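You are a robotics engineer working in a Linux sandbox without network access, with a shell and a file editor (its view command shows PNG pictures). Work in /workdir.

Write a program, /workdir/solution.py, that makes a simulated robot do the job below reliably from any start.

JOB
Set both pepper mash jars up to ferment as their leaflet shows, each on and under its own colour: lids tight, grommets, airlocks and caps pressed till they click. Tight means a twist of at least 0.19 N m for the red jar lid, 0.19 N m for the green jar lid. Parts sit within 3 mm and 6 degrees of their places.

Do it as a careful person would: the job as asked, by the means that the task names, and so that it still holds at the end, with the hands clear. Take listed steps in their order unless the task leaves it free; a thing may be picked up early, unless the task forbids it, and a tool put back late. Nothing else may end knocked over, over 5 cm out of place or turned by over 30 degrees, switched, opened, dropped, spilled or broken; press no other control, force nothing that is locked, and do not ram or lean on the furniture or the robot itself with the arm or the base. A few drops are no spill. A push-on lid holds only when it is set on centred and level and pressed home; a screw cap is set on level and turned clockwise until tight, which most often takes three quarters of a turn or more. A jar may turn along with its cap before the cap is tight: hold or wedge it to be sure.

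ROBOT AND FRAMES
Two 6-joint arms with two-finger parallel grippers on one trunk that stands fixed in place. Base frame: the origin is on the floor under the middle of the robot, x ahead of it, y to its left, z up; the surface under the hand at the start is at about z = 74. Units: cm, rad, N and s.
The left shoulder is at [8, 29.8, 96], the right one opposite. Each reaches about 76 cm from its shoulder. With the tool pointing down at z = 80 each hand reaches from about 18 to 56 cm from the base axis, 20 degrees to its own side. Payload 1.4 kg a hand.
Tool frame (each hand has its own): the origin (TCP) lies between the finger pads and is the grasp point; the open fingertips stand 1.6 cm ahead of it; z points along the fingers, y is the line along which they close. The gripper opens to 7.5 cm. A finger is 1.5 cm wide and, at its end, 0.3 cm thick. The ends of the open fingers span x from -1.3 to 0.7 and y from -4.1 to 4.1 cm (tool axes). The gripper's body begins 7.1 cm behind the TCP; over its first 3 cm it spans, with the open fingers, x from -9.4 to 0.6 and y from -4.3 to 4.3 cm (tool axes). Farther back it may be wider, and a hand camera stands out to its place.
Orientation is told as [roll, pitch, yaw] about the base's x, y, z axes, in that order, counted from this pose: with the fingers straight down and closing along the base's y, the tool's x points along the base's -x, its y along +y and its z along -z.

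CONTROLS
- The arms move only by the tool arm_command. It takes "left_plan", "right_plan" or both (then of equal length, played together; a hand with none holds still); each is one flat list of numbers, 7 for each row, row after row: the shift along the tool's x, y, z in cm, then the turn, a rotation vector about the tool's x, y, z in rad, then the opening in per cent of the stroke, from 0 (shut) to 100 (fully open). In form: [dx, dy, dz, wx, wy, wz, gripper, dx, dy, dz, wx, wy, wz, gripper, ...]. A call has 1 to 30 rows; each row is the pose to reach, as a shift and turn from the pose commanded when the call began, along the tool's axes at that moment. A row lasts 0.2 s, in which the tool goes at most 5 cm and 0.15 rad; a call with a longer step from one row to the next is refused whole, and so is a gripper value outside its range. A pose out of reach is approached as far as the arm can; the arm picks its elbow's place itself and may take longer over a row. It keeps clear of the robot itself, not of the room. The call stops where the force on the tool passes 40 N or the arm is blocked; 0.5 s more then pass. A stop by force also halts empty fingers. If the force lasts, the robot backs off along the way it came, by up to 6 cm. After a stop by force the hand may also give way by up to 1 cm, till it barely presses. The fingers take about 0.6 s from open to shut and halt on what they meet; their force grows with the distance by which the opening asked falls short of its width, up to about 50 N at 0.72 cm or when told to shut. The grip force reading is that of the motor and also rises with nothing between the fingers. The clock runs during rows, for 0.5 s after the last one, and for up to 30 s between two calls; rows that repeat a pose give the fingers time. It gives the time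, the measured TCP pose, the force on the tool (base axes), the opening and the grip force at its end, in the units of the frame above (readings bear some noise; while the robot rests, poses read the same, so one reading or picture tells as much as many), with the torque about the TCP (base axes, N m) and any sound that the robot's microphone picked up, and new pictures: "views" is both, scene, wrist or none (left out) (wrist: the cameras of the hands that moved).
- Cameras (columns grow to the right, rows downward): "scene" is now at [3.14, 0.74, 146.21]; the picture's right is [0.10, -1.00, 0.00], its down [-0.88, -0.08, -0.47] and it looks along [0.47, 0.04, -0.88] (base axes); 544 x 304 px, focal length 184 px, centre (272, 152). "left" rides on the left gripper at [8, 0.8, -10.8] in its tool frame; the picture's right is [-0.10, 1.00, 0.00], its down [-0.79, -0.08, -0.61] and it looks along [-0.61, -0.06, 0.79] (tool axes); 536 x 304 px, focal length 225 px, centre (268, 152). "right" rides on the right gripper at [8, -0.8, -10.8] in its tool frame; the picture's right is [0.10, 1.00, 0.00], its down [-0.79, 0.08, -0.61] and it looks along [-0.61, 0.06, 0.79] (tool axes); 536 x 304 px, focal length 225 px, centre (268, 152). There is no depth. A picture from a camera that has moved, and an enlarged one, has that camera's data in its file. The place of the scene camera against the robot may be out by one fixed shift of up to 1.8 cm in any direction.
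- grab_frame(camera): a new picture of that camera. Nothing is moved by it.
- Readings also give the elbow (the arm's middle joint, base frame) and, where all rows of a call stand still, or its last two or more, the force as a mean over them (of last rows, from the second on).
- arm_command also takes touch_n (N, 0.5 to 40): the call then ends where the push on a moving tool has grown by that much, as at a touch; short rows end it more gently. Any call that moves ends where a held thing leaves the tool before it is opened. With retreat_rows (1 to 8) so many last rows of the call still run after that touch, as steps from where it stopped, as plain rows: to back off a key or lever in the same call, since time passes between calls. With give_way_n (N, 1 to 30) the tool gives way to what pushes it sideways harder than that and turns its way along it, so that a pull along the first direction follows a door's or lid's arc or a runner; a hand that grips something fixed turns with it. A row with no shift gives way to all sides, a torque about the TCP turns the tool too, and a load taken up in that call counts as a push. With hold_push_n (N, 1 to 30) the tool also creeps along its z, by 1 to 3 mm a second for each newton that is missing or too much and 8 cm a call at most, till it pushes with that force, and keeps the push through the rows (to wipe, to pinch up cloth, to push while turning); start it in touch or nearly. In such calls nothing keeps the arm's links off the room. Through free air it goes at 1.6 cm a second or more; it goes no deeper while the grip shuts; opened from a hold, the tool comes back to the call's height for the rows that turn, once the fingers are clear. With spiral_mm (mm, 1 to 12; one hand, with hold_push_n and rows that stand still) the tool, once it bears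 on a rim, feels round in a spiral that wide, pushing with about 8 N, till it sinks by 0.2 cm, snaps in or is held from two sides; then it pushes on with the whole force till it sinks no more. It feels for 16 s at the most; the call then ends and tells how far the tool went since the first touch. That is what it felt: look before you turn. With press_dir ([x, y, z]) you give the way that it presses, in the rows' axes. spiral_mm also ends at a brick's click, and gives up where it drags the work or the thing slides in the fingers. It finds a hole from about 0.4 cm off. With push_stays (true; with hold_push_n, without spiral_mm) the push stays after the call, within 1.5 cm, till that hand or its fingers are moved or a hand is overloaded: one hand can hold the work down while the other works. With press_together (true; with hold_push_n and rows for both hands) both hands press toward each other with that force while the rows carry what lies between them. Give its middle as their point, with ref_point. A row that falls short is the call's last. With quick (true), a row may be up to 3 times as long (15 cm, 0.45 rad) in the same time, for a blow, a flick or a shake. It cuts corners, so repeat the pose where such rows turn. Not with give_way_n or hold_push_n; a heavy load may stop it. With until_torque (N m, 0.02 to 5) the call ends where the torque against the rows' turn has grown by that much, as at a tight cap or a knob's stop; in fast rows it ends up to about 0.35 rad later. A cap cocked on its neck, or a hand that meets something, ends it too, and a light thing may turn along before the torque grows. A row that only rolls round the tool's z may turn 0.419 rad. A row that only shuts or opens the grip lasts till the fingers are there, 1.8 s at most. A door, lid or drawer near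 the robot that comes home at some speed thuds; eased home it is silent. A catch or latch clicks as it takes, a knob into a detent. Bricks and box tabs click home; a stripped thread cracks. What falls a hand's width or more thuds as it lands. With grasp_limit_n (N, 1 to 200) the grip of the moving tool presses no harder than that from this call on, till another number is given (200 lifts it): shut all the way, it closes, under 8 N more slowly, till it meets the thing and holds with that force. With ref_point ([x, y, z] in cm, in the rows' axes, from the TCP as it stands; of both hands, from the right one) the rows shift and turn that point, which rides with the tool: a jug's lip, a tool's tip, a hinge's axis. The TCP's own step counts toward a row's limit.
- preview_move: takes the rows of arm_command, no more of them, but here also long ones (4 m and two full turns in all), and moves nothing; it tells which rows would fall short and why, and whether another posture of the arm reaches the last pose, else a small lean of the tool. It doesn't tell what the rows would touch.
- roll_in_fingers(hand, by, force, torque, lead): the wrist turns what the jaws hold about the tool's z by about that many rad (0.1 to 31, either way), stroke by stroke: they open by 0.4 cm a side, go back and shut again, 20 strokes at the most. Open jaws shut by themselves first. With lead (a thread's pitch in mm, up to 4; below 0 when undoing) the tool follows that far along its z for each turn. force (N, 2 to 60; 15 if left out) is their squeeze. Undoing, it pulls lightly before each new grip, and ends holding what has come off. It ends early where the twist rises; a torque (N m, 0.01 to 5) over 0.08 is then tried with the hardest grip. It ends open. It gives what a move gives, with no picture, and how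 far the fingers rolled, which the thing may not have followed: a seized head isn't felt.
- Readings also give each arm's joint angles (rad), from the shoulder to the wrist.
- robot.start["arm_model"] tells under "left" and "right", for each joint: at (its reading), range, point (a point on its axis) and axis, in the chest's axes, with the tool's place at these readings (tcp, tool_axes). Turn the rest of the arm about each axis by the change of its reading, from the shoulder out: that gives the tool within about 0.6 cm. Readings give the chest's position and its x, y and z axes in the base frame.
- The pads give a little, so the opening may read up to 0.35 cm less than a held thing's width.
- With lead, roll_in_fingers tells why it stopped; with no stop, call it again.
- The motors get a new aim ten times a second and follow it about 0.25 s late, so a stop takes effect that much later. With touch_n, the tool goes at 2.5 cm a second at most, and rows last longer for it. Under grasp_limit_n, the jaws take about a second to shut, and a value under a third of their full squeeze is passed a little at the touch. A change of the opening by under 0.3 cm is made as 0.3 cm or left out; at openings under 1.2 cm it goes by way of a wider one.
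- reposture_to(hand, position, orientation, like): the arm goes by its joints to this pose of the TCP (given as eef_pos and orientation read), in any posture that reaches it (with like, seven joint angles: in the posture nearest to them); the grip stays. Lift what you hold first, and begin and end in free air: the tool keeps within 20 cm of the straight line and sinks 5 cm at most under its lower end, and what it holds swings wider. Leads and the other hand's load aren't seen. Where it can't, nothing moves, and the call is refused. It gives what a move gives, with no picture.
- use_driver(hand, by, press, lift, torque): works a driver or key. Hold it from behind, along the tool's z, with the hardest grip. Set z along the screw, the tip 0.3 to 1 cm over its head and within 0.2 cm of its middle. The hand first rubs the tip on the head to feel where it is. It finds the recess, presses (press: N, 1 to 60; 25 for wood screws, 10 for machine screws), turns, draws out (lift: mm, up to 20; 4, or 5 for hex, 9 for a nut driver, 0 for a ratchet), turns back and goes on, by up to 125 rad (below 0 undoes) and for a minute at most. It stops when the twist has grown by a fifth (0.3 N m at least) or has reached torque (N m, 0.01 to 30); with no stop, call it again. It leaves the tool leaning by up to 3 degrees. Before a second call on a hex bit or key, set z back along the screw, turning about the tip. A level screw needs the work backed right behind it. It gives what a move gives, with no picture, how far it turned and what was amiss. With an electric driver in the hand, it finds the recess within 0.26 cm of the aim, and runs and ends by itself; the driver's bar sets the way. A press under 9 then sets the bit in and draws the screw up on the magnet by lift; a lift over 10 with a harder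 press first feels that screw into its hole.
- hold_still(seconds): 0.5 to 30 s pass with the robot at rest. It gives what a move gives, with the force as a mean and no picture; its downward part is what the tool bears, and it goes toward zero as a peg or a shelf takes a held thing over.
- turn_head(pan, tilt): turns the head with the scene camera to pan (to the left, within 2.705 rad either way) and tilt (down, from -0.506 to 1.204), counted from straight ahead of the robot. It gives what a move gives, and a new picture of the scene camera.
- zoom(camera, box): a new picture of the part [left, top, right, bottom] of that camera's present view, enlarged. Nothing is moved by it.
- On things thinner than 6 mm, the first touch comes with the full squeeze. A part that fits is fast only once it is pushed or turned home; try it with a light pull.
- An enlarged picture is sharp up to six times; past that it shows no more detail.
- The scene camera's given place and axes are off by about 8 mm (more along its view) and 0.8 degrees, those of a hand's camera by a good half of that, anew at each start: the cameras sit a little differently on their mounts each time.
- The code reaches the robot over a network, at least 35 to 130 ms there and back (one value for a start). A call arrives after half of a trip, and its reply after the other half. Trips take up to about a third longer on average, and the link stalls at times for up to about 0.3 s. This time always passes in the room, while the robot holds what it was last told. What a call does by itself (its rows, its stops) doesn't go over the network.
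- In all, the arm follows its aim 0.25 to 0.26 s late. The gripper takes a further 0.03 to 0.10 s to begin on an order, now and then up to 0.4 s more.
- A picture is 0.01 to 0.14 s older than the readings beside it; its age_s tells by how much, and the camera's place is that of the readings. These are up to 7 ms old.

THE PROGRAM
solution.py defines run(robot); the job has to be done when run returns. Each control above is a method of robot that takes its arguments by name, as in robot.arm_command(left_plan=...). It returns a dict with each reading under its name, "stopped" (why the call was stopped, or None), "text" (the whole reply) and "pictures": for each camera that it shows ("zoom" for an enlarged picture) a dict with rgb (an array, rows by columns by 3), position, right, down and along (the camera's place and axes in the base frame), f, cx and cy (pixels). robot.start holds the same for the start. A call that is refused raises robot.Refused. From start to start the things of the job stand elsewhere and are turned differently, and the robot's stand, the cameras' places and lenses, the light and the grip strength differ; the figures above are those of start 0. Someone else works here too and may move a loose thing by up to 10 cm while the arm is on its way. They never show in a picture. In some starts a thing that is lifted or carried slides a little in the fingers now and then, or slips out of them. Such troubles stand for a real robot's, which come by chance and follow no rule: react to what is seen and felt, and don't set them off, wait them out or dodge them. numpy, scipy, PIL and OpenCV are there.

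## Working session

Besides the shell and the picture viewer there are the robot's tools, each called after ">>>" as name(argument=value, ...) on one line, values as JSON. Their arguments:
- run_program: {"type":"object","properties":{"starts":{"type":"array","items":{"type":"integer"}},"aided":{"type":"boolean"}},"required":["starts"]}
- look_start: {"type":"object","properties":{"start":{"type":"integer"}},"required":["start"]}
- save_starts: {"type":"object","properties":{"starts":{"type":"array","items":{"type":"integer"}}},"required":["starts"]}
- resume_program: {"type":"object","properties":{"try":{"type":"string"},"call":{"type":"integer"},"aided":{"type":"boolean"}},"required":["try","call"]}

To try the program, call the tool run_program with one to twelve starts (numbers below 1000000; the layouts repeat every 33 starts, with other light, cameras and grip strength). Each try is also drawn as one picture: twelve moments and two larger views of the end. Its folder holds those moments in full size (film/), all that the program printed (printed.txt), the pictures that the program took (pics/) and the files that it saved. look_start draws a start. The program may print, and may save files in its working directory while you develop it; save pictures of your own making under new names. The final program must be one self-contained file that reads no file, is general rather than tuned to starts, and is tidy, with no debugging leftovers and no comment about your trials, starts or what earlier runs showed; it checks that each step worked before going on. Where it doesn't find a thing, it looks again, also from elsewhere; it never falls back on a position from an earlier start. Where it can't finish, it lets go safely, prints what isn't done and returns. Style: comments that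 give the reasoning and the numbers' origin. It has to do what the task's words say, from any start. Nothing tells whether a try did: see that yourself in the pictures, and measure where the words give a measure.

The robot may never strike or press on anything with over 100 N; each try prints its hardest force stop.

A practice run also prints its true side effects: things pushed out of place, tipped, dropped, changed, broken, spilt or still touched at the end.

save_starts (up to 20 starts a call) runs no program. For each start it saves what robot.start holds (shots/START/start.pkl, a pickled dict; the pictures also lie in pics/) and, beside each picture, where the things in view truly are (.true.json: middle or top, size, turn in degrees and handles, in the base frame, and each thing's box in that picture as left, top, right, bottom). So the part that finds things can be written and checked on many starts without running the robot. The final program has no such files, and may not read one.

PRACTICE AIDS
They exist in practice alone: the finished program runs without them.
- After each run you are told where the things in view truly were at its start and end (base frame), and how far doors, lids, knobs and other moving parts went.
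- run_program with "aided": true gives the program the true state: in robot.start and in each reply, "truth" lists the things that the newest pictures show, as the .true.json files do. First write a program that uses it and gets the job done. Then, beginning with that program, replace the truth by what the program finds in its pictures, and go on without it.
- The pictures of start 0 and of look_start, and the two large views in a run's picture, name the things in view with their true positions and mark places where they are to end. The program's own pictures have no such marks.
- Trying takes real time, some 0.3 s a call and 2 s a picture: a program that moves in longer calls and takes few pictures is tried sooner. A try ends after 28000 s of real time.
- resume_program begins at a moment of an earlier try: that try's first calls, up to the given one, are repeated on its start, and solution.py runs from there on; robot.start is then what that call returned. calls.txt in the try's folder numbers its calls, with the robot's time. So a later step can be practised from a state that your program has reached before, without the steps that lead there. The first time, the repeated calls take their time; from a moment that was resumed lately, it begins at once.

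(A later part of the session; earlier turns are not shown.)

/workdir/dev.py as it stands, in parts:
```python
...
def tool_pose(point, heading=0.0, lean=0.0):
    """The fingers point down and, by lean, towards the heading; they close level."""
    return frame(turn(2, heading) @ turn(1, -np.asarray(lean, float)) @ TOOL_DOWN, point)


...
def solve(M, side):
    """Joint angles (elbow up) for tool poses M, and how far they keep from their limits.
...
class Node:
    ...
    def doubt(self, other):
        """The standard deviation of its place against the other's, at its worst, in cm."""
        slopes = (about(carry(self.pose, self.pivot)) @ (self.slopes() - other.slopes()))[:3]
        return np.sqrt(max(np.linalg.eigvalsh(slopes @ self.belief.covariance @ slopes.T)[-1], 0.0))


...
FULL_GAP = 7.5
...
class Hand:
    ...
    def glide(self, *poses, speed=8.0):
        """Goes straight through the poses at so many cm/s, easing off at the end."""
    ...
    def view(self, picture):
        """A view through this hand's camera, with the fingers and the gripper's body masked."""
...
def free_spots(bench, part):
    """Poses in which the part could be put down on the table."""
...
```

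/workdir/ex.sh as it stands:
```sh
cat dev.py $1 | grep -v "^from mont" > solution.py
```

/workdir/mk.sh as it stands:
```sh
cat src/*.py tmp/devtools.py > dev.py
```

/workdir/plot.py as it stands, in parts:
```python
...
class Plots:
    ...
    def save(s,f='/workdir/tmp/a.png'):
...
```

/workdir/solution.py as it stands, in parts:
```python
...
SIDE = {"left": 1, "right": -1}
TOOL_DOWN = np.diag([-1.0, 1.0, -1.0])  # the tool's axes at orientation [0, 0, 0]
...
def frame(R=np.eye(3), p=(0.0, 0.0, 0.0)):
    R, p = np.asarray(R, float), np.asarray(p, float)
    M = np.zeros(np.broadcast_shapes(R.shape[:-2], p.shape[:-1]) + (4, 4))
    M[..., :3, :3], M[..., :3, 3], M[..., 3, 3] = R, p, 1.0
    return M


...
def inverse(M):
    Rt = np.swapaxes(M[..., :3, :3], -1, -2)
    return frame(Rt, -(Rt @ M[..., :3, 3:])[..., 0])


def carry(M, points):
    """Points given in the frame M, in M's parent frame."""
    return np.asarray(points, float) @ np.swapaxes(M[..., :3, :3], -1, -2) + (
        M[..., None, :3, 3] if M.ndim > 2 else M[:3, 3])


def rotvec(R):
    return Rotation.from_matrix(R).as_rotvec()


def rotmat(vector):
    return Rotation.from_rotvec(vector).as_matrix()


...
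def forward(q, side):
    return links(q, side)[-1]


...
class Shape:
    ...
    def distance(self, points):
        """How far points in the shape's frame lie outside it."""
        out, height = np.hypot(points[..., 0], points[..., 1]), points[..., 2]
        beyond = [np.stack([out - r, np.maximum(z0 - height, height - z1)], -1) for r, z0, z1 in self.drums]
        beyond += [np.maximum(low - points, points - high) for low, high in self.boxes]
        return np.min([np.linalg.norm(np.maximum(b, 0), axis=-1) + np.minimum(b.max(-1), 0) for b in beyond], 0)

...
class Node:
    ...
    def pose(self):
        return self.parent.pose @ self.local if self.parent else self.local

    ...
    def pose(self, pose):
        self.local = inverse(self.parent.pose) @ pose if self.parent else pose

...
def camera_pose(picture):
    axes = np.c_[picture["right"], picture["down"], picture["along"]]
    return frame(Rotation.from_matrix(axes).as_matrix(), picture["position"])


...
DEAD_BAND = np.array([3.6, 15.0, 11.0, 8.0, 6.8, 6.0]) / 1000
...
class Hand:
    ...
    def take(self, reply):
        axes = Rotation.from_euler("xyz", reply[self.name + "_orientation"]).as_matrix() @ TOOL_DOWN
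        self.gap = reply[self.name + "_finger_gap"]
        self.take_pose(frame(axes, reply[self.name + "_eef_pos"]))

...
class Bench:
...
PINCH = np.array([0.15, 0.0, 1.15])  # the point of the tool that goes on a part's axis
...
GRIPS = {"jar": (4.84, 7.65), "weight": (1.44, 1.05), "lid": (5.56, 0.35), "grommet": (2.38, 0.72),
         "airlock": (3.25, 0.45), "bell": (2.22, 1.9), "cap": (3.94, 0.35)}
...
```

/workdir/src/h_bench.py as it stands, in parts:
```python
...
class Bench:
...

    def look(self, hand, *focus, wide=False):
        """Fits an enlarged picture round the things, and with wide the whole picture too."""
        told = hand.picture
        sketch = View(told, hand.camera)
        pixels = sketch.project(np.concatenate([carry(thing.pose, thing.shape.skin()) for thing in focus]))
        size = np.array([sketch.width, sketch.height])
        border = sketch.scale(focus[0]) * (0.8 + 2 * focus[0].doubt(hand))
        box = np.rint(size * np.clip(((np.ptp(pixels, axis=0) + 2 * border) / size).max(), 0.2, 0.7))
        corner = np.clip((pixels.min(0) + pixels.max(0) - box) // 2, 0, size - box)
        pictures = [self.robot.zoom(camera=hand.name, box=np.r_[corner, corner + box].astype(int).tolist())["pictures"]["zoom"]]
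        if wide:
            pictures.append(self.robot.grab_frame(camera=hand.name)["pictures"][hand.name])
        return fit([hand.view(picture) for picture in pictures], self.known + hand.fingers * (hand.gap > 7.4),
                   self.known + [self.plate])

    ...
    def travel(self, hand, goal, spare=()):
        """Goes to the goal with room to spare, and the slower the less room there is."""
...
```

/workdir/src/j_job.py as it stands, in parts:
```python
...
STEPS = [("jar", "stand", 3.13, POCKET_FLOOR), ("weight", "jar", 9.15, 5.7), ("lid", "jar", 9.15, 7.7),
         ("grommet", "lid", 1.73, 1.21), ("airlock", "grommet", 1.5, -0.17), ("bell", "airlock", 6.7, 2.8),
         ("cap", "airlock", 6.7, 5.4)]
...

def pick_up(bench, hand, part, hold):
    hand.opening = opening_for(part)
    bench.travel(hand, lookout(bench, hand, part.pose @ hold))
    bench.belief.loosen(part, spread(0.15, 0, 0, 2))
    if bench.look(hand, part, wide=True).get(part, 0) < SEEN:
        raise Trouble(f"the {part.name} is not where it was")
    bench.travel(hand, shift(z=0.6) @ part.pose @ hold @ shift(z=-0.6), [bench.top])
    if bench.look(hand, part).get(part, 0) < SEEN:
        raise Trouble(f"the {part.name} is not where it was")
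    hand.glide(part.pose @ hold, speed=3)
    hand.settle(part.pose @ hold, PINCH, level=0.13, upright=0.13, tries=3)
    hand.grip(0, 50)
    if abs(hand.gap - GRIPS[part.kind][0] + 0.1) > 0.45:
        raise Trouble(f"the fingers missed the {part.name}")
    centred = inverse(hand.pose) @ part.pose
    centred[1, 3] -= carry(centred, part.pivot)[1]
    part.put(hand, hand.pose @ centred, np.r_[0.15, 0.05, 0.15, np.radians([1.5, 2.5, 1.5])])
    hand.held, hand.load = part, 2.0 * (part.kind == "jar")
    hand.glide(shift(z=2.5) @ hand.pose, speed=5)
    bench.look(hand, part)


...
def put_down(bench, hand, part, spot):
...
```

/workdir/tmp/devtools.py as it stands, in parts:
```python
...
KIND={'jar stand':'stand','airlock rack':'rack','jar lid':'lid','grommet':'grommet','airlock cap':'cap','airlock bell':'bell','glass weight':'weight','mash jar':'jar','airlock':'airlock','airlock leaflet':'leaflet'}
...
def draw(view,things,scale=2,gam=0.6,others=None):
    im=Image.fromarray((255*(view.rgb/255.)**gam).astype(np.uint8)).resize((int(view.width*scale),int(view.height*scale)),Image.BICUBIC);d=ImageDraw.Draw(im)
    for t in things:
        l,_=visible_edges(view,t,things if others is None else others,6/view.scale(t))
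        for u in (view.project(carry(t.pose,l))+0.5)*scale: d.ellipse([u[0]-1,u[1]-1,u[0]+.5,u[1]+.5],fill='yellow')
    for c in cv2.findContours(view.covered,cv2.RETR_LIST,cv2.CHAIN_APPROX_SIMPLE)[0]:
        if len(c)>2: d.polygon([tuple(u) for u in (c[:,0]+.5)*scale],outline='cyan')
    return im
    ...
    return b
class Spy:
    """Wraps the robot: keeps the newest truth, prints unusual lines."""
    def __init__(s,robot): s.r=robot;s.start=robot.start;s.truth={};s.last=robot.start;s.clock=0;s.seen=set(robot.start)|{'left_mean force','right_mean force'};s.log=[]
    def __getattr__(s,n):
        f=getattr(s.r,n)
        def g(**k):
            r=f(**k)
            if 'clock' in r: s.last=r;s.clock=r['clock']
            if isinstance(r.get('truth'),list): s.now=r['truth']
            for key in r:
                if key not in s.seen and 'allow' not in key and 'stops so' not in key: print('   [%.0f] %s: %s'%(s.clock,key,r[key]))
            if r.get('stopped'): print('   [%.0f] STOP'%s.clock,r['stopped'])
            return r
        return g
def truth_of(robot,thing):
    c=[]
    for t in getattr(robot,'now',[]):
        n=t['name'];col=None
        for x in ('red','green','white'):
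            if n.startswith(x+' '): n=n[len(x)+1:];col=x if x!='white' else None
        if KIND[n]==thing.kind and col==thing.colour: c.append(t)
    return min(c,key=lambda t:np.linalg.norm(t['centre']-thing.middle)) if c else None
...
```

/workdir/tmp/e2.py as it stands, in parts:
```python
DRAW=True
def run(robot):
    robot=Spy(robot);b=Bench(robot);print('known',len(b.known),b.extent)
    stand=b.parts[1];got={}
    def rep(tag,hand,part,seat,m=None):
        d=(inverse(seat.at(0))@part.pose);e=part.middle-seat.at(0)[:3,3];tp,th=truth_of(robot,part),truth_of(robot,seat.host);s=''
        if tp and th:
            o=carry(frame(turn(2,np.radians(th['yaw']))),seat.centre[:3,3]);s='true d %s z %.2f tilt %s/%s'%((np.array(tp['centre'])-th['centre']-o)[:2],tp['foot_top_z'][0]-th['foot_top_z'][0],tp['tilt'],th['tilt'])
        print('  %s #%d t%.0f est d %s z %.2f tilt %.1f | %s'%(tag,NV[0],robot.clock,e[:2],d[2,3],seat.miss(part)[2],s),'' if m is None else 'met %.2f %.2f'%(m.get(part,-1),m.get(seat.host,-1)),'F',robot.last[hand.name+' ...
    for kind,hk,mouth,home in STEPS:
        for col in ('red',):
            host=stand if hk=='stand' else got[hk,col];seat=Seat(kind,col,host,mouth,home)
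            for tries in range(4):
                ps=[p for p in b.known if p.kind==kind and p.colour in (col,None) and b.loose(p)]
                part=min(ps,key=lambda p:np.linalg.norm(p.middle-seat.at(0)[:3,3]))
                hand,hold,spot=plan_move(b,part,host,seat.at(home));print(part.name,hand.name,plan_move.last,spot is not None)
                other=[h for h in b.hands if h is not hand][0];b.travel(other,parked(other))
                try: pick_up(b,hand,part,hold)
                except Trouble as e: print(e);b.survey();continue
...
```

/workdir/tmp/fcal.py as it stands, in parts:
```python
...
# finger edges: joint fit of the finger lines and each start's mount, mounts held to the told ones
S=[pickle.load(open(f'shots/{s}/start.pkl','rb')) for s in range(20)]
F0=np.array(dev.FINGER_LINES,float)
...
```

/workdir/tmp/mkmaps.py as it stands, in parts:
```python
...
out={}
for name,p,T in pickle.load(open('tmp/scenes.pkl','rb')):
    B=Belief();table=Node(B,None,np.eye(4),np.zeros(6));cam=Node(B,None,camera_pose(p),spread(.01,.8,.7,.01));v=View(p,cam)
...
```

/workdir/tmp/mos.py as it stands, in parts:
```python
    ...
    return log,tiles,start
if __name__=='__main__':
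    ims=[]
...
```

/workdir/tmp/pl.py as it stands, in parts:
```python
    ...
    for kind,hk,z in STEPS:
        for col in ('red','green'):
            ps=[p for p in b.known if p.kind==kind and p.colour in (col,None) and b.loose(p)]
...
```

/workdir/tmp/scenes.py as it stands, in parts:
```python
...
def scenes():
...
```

View /workdir/tmp/a.png

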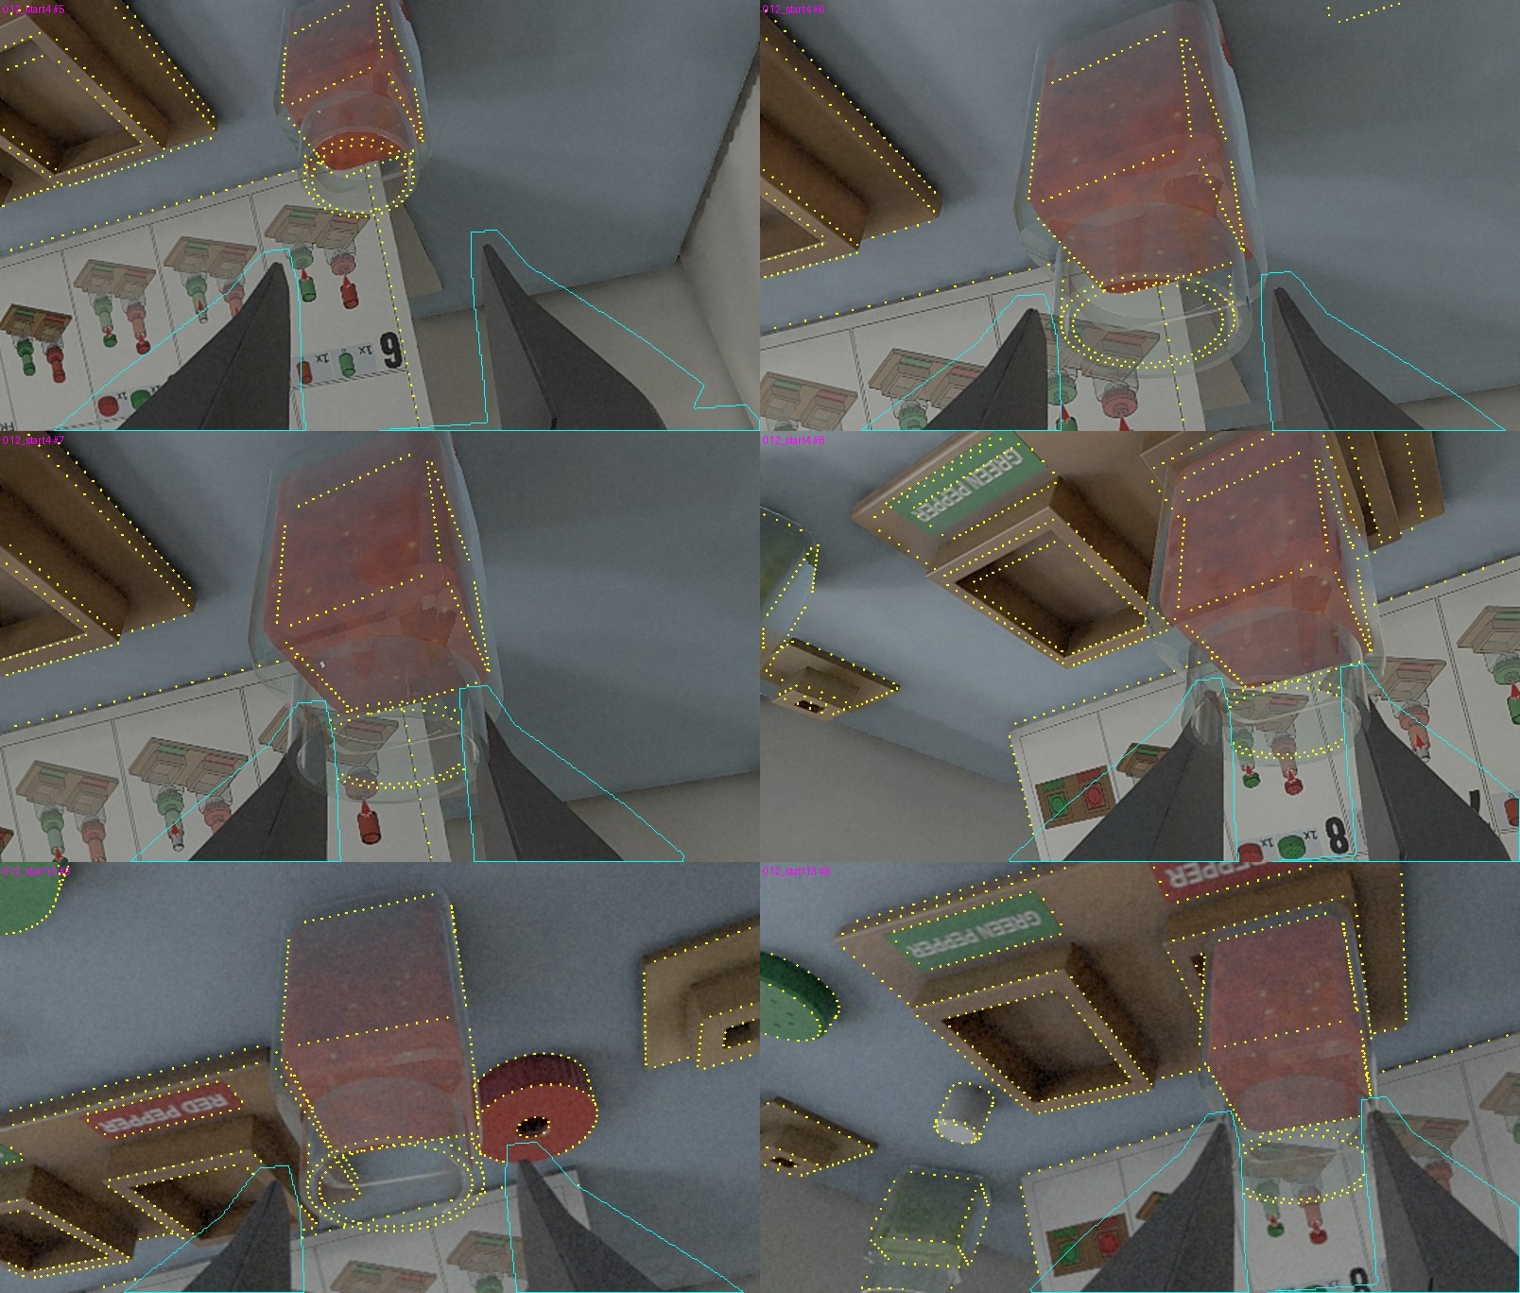

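```bash
cd /workdir && df -h . | tail -1 && python3 - <<'E'
s=open('tmp/devtools.py').read()
a=s.index('class Spy:')
s=s[:a]+'''LOGF=[None]
def log(*a):
    if LOGF[0] is None: LOGF[0]=open('log.txt','w')
    print(*[round(float(x),2) if isinstance(x,(float,np.floating)) else x for x in a],file=LOGF[0],flush=True)
class Spy:
    """Wraps the robot: keeps the newest truth, logs unusual lines."""
    def __init__(s,robot):
        s.r=robot;s.start=robot.start;s.last=robot.start;s.clock=0;s.calls=0;SPY[0]=s
        import sys,types
        m=sys.modules['dev']=types.ModuleType('dev');m.__dict__.update(globals())
        for v in globals().values():
            if isinstance(v,type) and v.__module__ in('<run_path>','__main__'): v.__module__='dev'
    def __reduce__(s): return (Fake,(None,))
    def __getattr__(s,n):
        f=getattr(s.r,n)
        def g(**k):
            r=f(**k);s.calls+=1
            if 'clock' in r: s.last=r;s.clock=r['clock']
            if isinstance(r.get('truth'),list): s.now=r['truth']
            if r.get('heard'): log('   [%.0f] heard'%s.clock,r['heard'])
            if r.get('stopped'): log('   [%.0f] STOP'%s.clock,r['stopped'])
            return r
        return g
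SPY=[None]
def truth_of(thing,now=None):
    c=[]
    for t in now or getattr(SPY[0],'now',[]):
        n=t['name'];col=None
        for x in ('red','green','white'):
            if n.startswith(x+' '): n=n[len(x)+1:];col=x if x!='white' else None
        if KIND[n]==thing.kind and col==thing.colour: c.append(t)
    return min(c,key=lambda t:np.linalg.norm(t['centre']-thing.middle)) if c else None
_fit=fit;NV=[0]
def fit(views,things,scenery):
    if not SPY[0]: return _fit(views,things,scenery)
    import gzip
    NV[0]+=1;os.makedirs('ov',exist_ok=True);sm=[v.__dict__.pop('smooth') for v in views]
    with gzip.open('ov/%03d.pkl'%NV[0],'wb',1) as f: pickle.dump((views,things,scenery,getattr(SPY[0],'now',[])),f)
    for v,x in zip(views,sm): v.smooth=x
    m=_fit(views,things,scenery)
    draw(views[0],things,1 if views[0].width>600 else 1.5,others=scenery).save('ov/%03d.jpg'%NV[0],quality=85)
    return m
def load_fit(run,n):
    import gzip
    views,things,scenery,now=pickle.load(gzip.open(f'runs/{run}/ov/{n:03d}.pkl'))
    for v in views: v.smooth=cv2.GaussianBlur(v.rgb.astype(np.float32),(0,0),.8)
    return views,things,scenery,now
_send=Hand.send
def send(s,aims,**o):
    a0,r0=solve(s.aim,s.side)[0],s.read_angles
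    try: return _send(s,aims,**o)
    finally:
        if SPY[0]:
            r=SPY[0].last
            with open('moves.pkl','ab') as f: pickle.dump(dict(t=SPY[0].clock,n=NV[0],side=s.side,a0=a0,r0=r0,aims=np.array(aims),read=s.read_angles,F=r[s.name+'_contact_force'],M=r[s.name+'_moment'],held=s.held and s.held.kind,gap=s.gap,who=[f.name for f in __import__('traceback').extract_stack()[-4:-1]]),f)
Hand.send=send
def load_moves(run):
    f=open(f'runs/{run}/moves.pkl','rb');o=[]
    while f.peek(1): o.append(pickle.load(f))
    return o
'''
open('tmp/devtools.py','w').write(s)
s=open('src/h_bench.py').read()
s=s.replace('''    def look(self, hand, *focus, wide=False):''','''    def take_bearings(self, hand):
        """The first picture of a hand's camera may be 3 cm off, so it should show many things."""
        hand.opening = FULL_GAP
        self.travel(hand, tool_pose((30, 5 + 17 * hand.side, 96), -0.3 * hand.side, 0.15))
        picture = self.robot.grab_frame(camera=hand.name)["pictures"][hand.name]
        fit([hand.view(picture)], self.known + hand.fingers, self.known + [self.plate])

    def look(self, hand, *focus, wide=False):''')
open('src/h_bench.py','w').write(s)
s=open('src/j_job.py').read()
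s=s.replace('''def pick_up(bench, hand, part, hold):
''','''def pick_up(bench, hand, part, hold):
    if part.doubt(hand) > 1.2:
        bench.take_bearings(hand)
''')
open('src/j_job.py','w').write(s)
s=open('tmp/e2.py').read()
s=s.replace('print(','log(').replace('truth_of(robot,','truth_of(').replace('DRAW=True\n','')
s=s.replace("in STEPS:","in STEPS[:1]:").replace("for col in ('red',)","for col in ('red','green')")
s=s.replace("            low={","            hand.glide(T(mouth+1.6),speed=3);put_down(b,hand,part,free_spots(b,part)[np.argmin(np.linalg.norm(free_spots(b,part)[:,:2,3]-(45,15*hand.side),axis=1))]);continue\n            low={")
open('tmp/e3.py','w').write(s)
E
sh mk.sh; sh ex.sh tmp/e3.py; python3 -c "import solution"
```

```text
/dev/vda        252G  2.1G   80G   3% /
```

>>> run_program(starts=[4,7,8], aided=true)

```text
start 4: the program crashed; ended at 0 s after 0 calls; force stops 0; side effects: none; picture: runs/013_start4/film.png
truly, at the start (base frame, cm): jar stand middle [53.9, 3.6, 75.6], turned -91.0 degrees; red mash jar middle [58.1, 24.0, 78.6], turned -89.0 degrees; glass weight middle [32.5, 24.5, 75.1], turned -92.0 degrees; white airlock bell middle [40.3, 8.4, 75.5], turned -103.0 degrees; green mash jar middle [46.6, -14.6, 78.6], turned -70.0 degrees; glass weight middle [30.2, -12.6, 75.1], turned -148.0 degrees; white airlock bell middle [37.1, -11.7, 75.5], turned 173.0 degrees; red jar lid middle [46.3, 23.6, 74.9], turned -33.0 degrees; red grommet middle [44.1, 2.6, 74.8], turned 3.0 degrees; red airlock middle [45.8, 34.7, 75.7], turned 129.0 degrees; red airlock cap middle [28.4, 38.1, 74.8], turned -49.0 degrees; green jar lid middle [39.9, -5.0, 74.9], turned 89.0 degrees; green grommet middle [35.3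, 1.8, 74.8], turned -1.0 degrees; green airlock middle [28.8, -20.3, 75.7], turned 127.0 degrees; green airlock cap middle [28.9, 5.7, 74.8], turned 93.0 degrees; airlock rack middle [54.0, 33.5, 75.2], turned -90.0 degrees
truly, at the end (base frame, cm): jar stand middle [53.9, 3.6, 75.6], turned -91.0 degrees; red mash jar middle [58.1, 24.0, 78.6], turned -89.0 degrees; glass weight middle [32.5, 24.5, 75.1], turned -92.0 degrees; white airlock bell middle [40.3, 8.4, 75.5], turned -103.0 degrees; green mash jar middle [46.6, -14.6, 78.6], turned -70.0 degrees; glass weight middle [30.2, -12.6, 75.1], turned -148.0 degrees; white airlock bell middle [37.1, -11.7, 75.5], turned 173.0 degrees; red jar lid middle [46.3, 23.6, 74.9], turned -33.0 degrees; red grommet middle [44.1, 2.6, 74.8], turned 3.0 degrees; red airlock middle [45.8, 34.7, 75.7], turned 129.0 degrees; red airlock cap middle [28.4, 38.1, 74.8], turned -49.0 degrees; green jar lid middle [39.9, -5.0, 74.9], turned 89.0 degrees; green grommet middle [35.3, 1.8, 74.8], turned -1.0 degrees; green airlock middle [28.8, -20.3, 75.7], turned 127.0 degrees; green airlock cap middle [28.9, 5.7, 74.8], turned 93.0 degrees; airlock rack middle [54.0, 33.5, 75.2], turned -90.0 degrees
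Traceback (most recent call last):
  File "solution.py", line 1461, in run
    robot=Spy(robot);b=Bench(robot);log('known',len(b.known),b.extent)
                       ~~~~~^^^^^^^
  File "solution.py", line 999, in __init__
    fit([hand.view(robot.start["pictures"][hand.name])], hand.fingers, [])
    ~~~^^^^^^^^^^^^^^^^^^^^^^^^^^^^^^^^^^^^^^^^^^^^^^^^^^^^^^^^^^^^^^^^^^^
  File "solution.py", line 1437, in fit
    with gzip.open('ov/%03d.pkl'%NV[0],'wb',1) as f: pickle.dump((views,things,scenery,getattr(SPY[0],'now',[])),f)
                                                     ~~~~~~~~~~~^^^^^^^^^^^^^^^^^^^^^^^^^^^^^^^^^^^^^^^^^^^^^^^^^^^
AttributeError: Can't get local object 'Spy.__getattr__.<locals>.g'

start 7: the program crashed; ended at 0 s after 0 calls; force stops 0; side effects: none; picture: runs/013_start7/film.png
truly, at the start (base frame, cm): jar stand middle [49.6, 11.2, 75.6], turned -92.0 degrees; red mash jar middle [37.4, 41.8, 78.6], turned -160.0 degrees; glass weight middle [46.5, 29.8, 75.1], turned 62.0 degrees; white airlock bell middle [51.5, 45.2, 75.5], turned 78.0 degrees; green mash jar middle [51.1, -7.6, 78.6], turned 167.0 degrees; glass weight middle [31.8, -18.8, 75.1], turned -76.0 degrees; white airlock bell middle [48.0, -18.4, 75.5], turned -104.0 degrees; red jar lid middle [37.7, 7.7, 74.9], turned 180.0 degrees; red grommet middle [61.4, 31.5, 74.8], turned 104.0 degrees; red airlock middle [61.2, 23.3, 75.7], turned 96.0 degrees; red airlock cap middle [37.2, 15.1, 74.8], turned -58.0 degrees; green jar lid middle [32.0, -8.0, 74.9], turned -72.0 degrees; green grommet middle [29.9, 11.0, 74.8], turned 167.0 degrees; green airlock middle [38.7, -2.5, 75.7], turned 90.0 degrees; green airlock cap middle [40.4, -12.5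, 74.8], turned -73.0 degrees; airlock rack middle [54.0, 38.5, 75.2], turned -90.0 degrees
truly, at the end (base frame, cm): jar stand middle [49.6, 11.2, 75.6], turned -92.0 degrees; red mash jar middle [37.4, 41.8, 78.6], turned -160.0 degrees; glass weight middle [46.5, 29.8, 75.1], turned 62.0 degrees; white airlock bell middle [51.5, 45.2, 75.5], turned 78.0 degrees; green mash jar middle [51.1, -7.6, 78.6], turned 167.0 degrees; glass weight middle [31.8, -18.8, 75.1], turned -76.0 degrees; white airlock bell middle [48.0, -18.4, 75.5], turned -104.0 degrees; red jar lid middle [37.7, 7.7, 74.9], turned 180.0 degrees; red grommet middle [61.4, 31.5, 74.8], turned 104.0 degrees; red airlock middle [61.2, 23.3, 75.7], turned 96.0 degrees; red airlock cap middle [37.2, 15.1, 74.8], turned -58.0 degrees; green jar lid middle [32.0, -8.0, 74.9], turned -72.0 degrees; green grommet middle [29.9, 11.0, 74.8], turned 167.0 degrees; green airlock middle [38.7, -2.5, 75.7], turned 90.0 degrees; green airlock cap middle [40.4, -12.5, 74.8], turned -73.0 degrees; airlock rack middle [54.0, 38.5, 75.2], turned -90.0 degrees
Traceback (most recent call last):
  File "solution.py", line 1461, in run
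    robot=Spy(robot);b=Bench(robot);log('known',len(b.known),b.extent)
                       ~~~~~^^^^^^^
  File "solution.py", line 999, in __init__
    fit([hand.view(robot.start["pictures"][hand.name])], hand.fingers, [])
    ~~~^^^^^^^^^^^^^^^^^^^^^^^^^^^^^^^^^^^^^^^^^^^^^^^^^^^^^^^^^^^^^^^^^^^
  File "solution.py", line 1437, in fit
    with gzip.open('ov/%03d.pkl'%NV[0],'wb',1) as f: pickle.dump((views,things,scenery,getattr(SPY[0],'now',[])),f)
                                                     ~~~~~~~~~~~^^^^^^^^^^^^^^^^^^^^^^^^^^^^^^^^^^^^^^^^^^^^^^^^^^^
AttributeError: Can't get local object 'Spy.__getattr__.<locals>.g'

start 8: the program crashed; ended at 0 s after 0 calls; force stops 0; side effects: none; picture: runs/013_start8/film.png
truly, at the start (base frame, cm): jar stand middle [50.1, 7.0, 75.6], turned -49.0 degrees; red mash jar middle [49.9, 25.0, 78.6], turned 153.0 degrees; glass weight middle [31.8, 20.1, 75.1], turned -95.0 degrees; white airlock bell middle [40.7, 38.7, 75.5], turned 18.0 degrees; green mash jar middle [53.4, -14.9, 78.6], turned 34.0 degrees; glass weight middle [31.3, 3.0, 75.1], turned -101.0 degrees; white airlock bell middle [44.6, -19.2, 75.5], turned 152.0 degrees; red jar lid middle [39.4, 26.5, 74.9], turned 23.0 degrees; red grommet middle [69.9, 31.0, 74.8], turned 67.0 degrees; red airlock middle [58.6, 29.7, 75.7], turned -97.0 degrees; red airlock cap middle [35.1, 35.2, 74.8], turned -92.0 degrees; green jar lid middle [38.7, -10.9, 74.9], turned 79.0 degrees; green grommet middle [28.7, -5.0, 74.8], turned 117.0 degrees; green airlock middle [62.9, -28.4, 75.7], turned 109.0 degrees; green airlock cap middle [38.8, -22.1, 74.8], turned -178.0 degrees; airlock rack middle [53.9, 33.5, 75.2], turned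 -91.0 degrees
truly, at the end (base frame, cm): jar stand middle [50.1, 7.0, 75.6], turned -49.0 degrees; red mash jar middle [49.9, 25.0, 78.6], turned 153.0 degrees; glass weight middle [31.8, 20.1, 75.1], turned -95.0 degrees; white airlock bell middle [40.7, 38.7, 75.5], turned 18.0 degrees; green mash jar middle [53.4, -14.9, 78.6], turned 34.0 degrees; glass weight middle [31.3, 3.0, 75.1], turned -101.0 degrees; white airlock bell middle [44.6, -19.2, 75.5], turned 152.0 degrees; red jar lid middle [39.4, 26.5, 74.9], turned 23.0 degrees; red grommet middle [69.9, 31.0, 74.8], turned 67.0 degrees; red airlock middle [58.6, 29.7, 75.7], turned -97.0 degrees; red airlock cap middle [35.1, 35.2, 74.8], turned -92.0 degrees; green jar lid middle [38.7, -10.9, 74.9], turned 79.0 degrees; green grommet middle [28.7, -5.0, 74.8], turned 117.0 degrees; green airlock middle [62.9, -28.4, 75.7], turned 109.0 degrees; green airlock cap middle [38.8, -22.1, 74.8], turned -178.0 degrees; airlock rack middle [53.9, 33.5, 75.2], turned -91.0 degrees
Traceback (most recent call last):
  File "solution.py", line 1461, in run
    robot=Spy(robot);b=Bench(robot);log('known',len(b.known),b.extent)
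                       ~~~~~^^^^^^^
  File "solution.py", line 999, in __init__
    fit([hand.view(robot.start["pictures"][hand.name])], hand.fingers, [])
    ~~~^^^^^^^^^^^^^^^^^^^^^^^^^^^^^^^^^^^^^^^^^^^^^^^^^^^^^^^^^^^^^^^^^^^
  File "solution.py", line 1437, in fit
    with gzip.open('ov/%03d.pkl'%NV[0],'wb',1) as f: pickle.dump((views,things,scenery,getattr(SPY[0],'now',[])),f)
                                                     ~~~~~~~~~~~^^^^^^^^^^^^^^^^^^^^^^^^^^^^^^^^^^^^^^^^^^^^^^^^^^^
AttributeError: Can't get local object 'Spy.__getattr__.<locals>.g'
```

```bash
cd /workdir && python3 - <<'E'
s=open('tmp/devtools.py').read()
s=s.replace("def __reduce__(s): return (Fake,(None,))","def __reduce_ex__(s,p): return (Fake,(None,))")
s=s.replace("        for v in globals().values():\n            if isinstance(v,type) and v.__module__ in('<run_path>','__main__'): v.__module__='dev'","        for v in globals().values():\n            if isinstance(v,type) and v.__module__==Spy.__init__.__globals__['__name__']: v.__module__='dev'")
open('tmp/devtools.py','w').write(s)
E
cat > mock.py <<'E'
"""Smoke test without the simulator: ./py mock.py START [file]. Ideal arm, logged scene tiles, wrist fits faked."""
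import sys,os,runpy,pickle,numpy as np,shutil,time
from scipy.spatial.transform import Rotation
s=int(sys.argv[1]);src=os.path.abspath(sys.argv[2] if sys.argv[2:] else 'solution.py')
name,mos,T=[x for x in pickle.load(open('tmp/scenes.pkl','rb')) if x[0].endswith('start%d'%s)][0]
start=pickle.load(open(f'shots/{s}/start.pkl','rb'))
shutil.rmtree('/tmp/mock',ignore_errors=True);os.makedirs('/tmp/mock');os.chdir('/tmp/mock')
G={'__name__':'sol'};exec(compile(open(src).read(),'solution.py','exec'),G);globals().update({k:v for k,v in G.items() if k[0]!='_' and k not in('s','T','start','name','mos','src')})
import cv2
class Mock:
    class Refused(Exception): pass
    def __init__(m):
        m.start=start;m.t=0;m.cmd={};m.q={};m.gap={};m.mount={};m.pics=0
        for h in SIDE:
            M=frame(Rotation.from_euler('xyz',start[h+'_orientation']).as_matrix()@TOOL_DOWN,start[h+'_eef_pos']);m.cmd[h]=M;m.q[h]=solve(M,SIDE[h])[0];m.gap[h]=7.5;m.mount[h]=inverse(M)@camera_pose(start['pictures'][h])
    def reply(m,**k):
        r=dict(clock=m.t,stopped=None,text='',pictures={},**k)
        for h in SIDE:
            M=forward(m.q[h],SIDE[h]);r.update({h+'_eef_pos':M[:3,3],h+'_orientation':Rotation.from_matrix(M[:3,:3]@TOOL_DOWN).as_euler('xyz'),h+'_finger_gap':m.gap[h],h+'_contact_force':[0,0,0],h+'_mean force':[0,0,0],h+'_moment':[0,0,0],h+'_grasp_force':0})
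        return r
    def arm_command(m,**k):
        n=0
        for h in SIDE:
            if h+'_plan' not in k: continue
            rows=np.reshape(k[h+'_plan'],(-1,7));n=len(rows);assert n<=30;prev=m.cmd[h];base=prev
            for r in rows:
                M=base@frame(rotmat(r[3:6]),r[:3]);d=inverse(prev)@M;assert np.linalg.norm(d[:3,3])<=5 and np.linalg.norm(rotvec(d[:3,:3]))<=.15 and 0<=r[6]<=100,(d,r)
                q,mg=solve(M,SIDE[h]);assert mg>0,'unreachable';m.q[h]=np.clip(m.q[h],q-DEAD_BAND,q+DEAD_BAND);prev=M
            m.cmd[h]=prev;g=rows[-1,6]*.075
            if g==0 and m.gap[h]>0:
                b=BENCH[0];hand=[x for x in b.hands if x.name==h][0];p=min([p for p in b.known if p.kind in GRIPS],key=lambda p:abs(p.shape.distance(carry(inverse(p.pose),hand.pose[:3,3]))))
                g=min(m.gap[h],GRIPS[p.kind][0]-.1) if p.shape.distance(carry(inverse(p.pose),carry(hand.pose,PINCH)))<0.3 else 0
            m.gap[h]=g
        m.t+=.2*n+.6
        return m.reply(heard='click')
    def hold_still(m,seconds): m.t+=seconds;return m.reply()
    def pic(m,cam,box=None):
        m.pics+=1;m.t+=.1
        if cam=='scene':
            f=mos['f']/4;W,H=544,304;p=dict(mos)
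        else:
            C=forward(m.q[cam],SIDE[cam])@m.mount[cam];f=start['pictures'][cam]['f'];W,H=536,304;p=dict(position=C[:3,3],right=C[:3,0],down=C[:3,1],along=C[:3,2])
        l,t,r,b=box or (0,0,W,H);assert 0<=l<r<=W and 0<=t<b<=H,box;k=W/(r-l);p.update(f=f*k,cx=(W/2-l)*k,cy=(H/2-t)*k);p['rgb']=np.full((H,W,3),90,np.uint8)
        if cam=='scene':
            z=p['f']/mos['f'];p['rgb']=cv2.warpAffine(cv2.GaussianBlur(mos['rgb'],(0,0),max(.3/z-.3,.01)),np.array([[z,0,p['cx']-z*mos['cx']+z/2-.5],[0,z,p['cy']-z*mos['cy']+z/2-.5]]),(W,H),borderValue=(90,85,80))
        return p
    def zoom(m,camera,box): return dict(pictures={'zoom':m.pic(camera,box)})
    def grab_frame(m,camera): return dict(pictures={camera:m.pic(camera)})
    def turn_head(m,pan,tilt): r=m.reply();r['pictures']={'scene':m.pic('scene')};return r
BENCH=[];init=Bench.__init__
def binit(b,*a): BENCH.append(b);init(b,*a)
Bench.__init__=binit
key='_fit' if '_fit' in G else 'fit';real=G[key]
def fake(views,things,scenery,*a,**k):
    if views[0].width>600 and BENCH[0].robot.start is start and M.t<25: return real(views,things,scenery,*a,**k)
    views[0].camera.belief.covariance*=.3;return {t:.8 for t in things}
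G[key]=fake;M=Mock();t0=time.time()
try: G['run'](M)
finally: print('sim %.0f s, %d pictures, real %.0f s'%(M.t,M.pics,time.time()-t0))
E
sh mk.sh; sh ex.sh tmp/e3.py; ./py mock.py 7; tail -5 /tmp/mock/log.txt
```

```text
sim 12 s, 9 pictures, real 11 s
   [8] heard click
known 18 (array([ 24.75, -26.5 ]), array([87.5 , 47.25]))
red jar left (np.float64(0.9289330388477223), np.float64(40.0), np.float64(0.9496363235040823), np.float64(0.9998652105151397)) False
   [9] heard click
   [11] heard clickTraceback (most recent call last):
  File "/workdir/mock.py", line 58, in <module>
    try: G['run'](M)
         ~~~~~~~~^^^
  File "solution.py", line 1476, in run
    try: pick_up(b,hand,part,hold)
         ~~~~~~~^^^^^^^^^^^^^^^^^^
  File "solution.py", line 1328, in pick_up
    if bench.look(hand, part, wide=True).get(part, 0) < SEEN:
       ~~~~~~~~~~^^^^^^^^^^^^^^^^^^^^^^^
  File "solution.py", line 1079, in look
    return fit([hand.view(picture) for picture in pictures], self.known + hand.fingers * (hand.gap > 7.4),
                                                                          ~~~~~~~~~~~~~^~~~~~~~~~~~~~~~~~
TypeError: can't multiply sequence by non-int of type 'numpy.bool'
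```

```bash
cd /workdir && ls && wc -l src/*.py tmp/*.py
```

```text
base0.py
bp.py
dev.py
ex.sh
kin.py
kin0.py
lay.py
mk.sh
mock.py
mont.py
old
ov.py
pics
plot.py
py
rect.py
runs
shots
solution.py
src
start0
tmp
    11 src/a_head.py
   142 src/b_kin.py
   110 src/c_shapes.py
   123 src/d_belief.py
   262 src/e_vision.py
   137 src/f_survey.py
   168 src/g_hand.py
   199 src/h_bench.py
   129 src/i_grips.py
    84 src/j_job.py
    61 tmp/ba.py
   622 tmp/calib_prog.py
    17 tmp/col.py
    94 tmp/devtools.py
    29 tmp/e1.py
    56 tmp/e2.py
    56 tmp/e3.py
    41 tmp/em.py
    38 tmp/em2.py
    41 tmp/f1.py
    33 tmp/fcal.py
    26 tmp/fing.py
    13 tmp/finger.py
     2 tmp/head.py
    19 tmp/k.py
    15 tmp/loc_all.py
    10 tmp/mkmaps.py
    14 tmp/mos.py
    23 tmp/pl.py
    12 tmp/plate.py
    19 tmp/room.py
    14 tmp/scenes.py
    29 tmp/shapes_p.py
    32 tmp/simple.py
    22 tmp/stiff.py
    28 tmp/stiff2.py
    16 tmp/sv.py
    15 tmp/t1.py
    11 tmp/t2.py
    18 tmp/t3.py
     8 tmp/t4.py
    23 tmp/t5.py
    13 tmp/x.py
  2835 total
```

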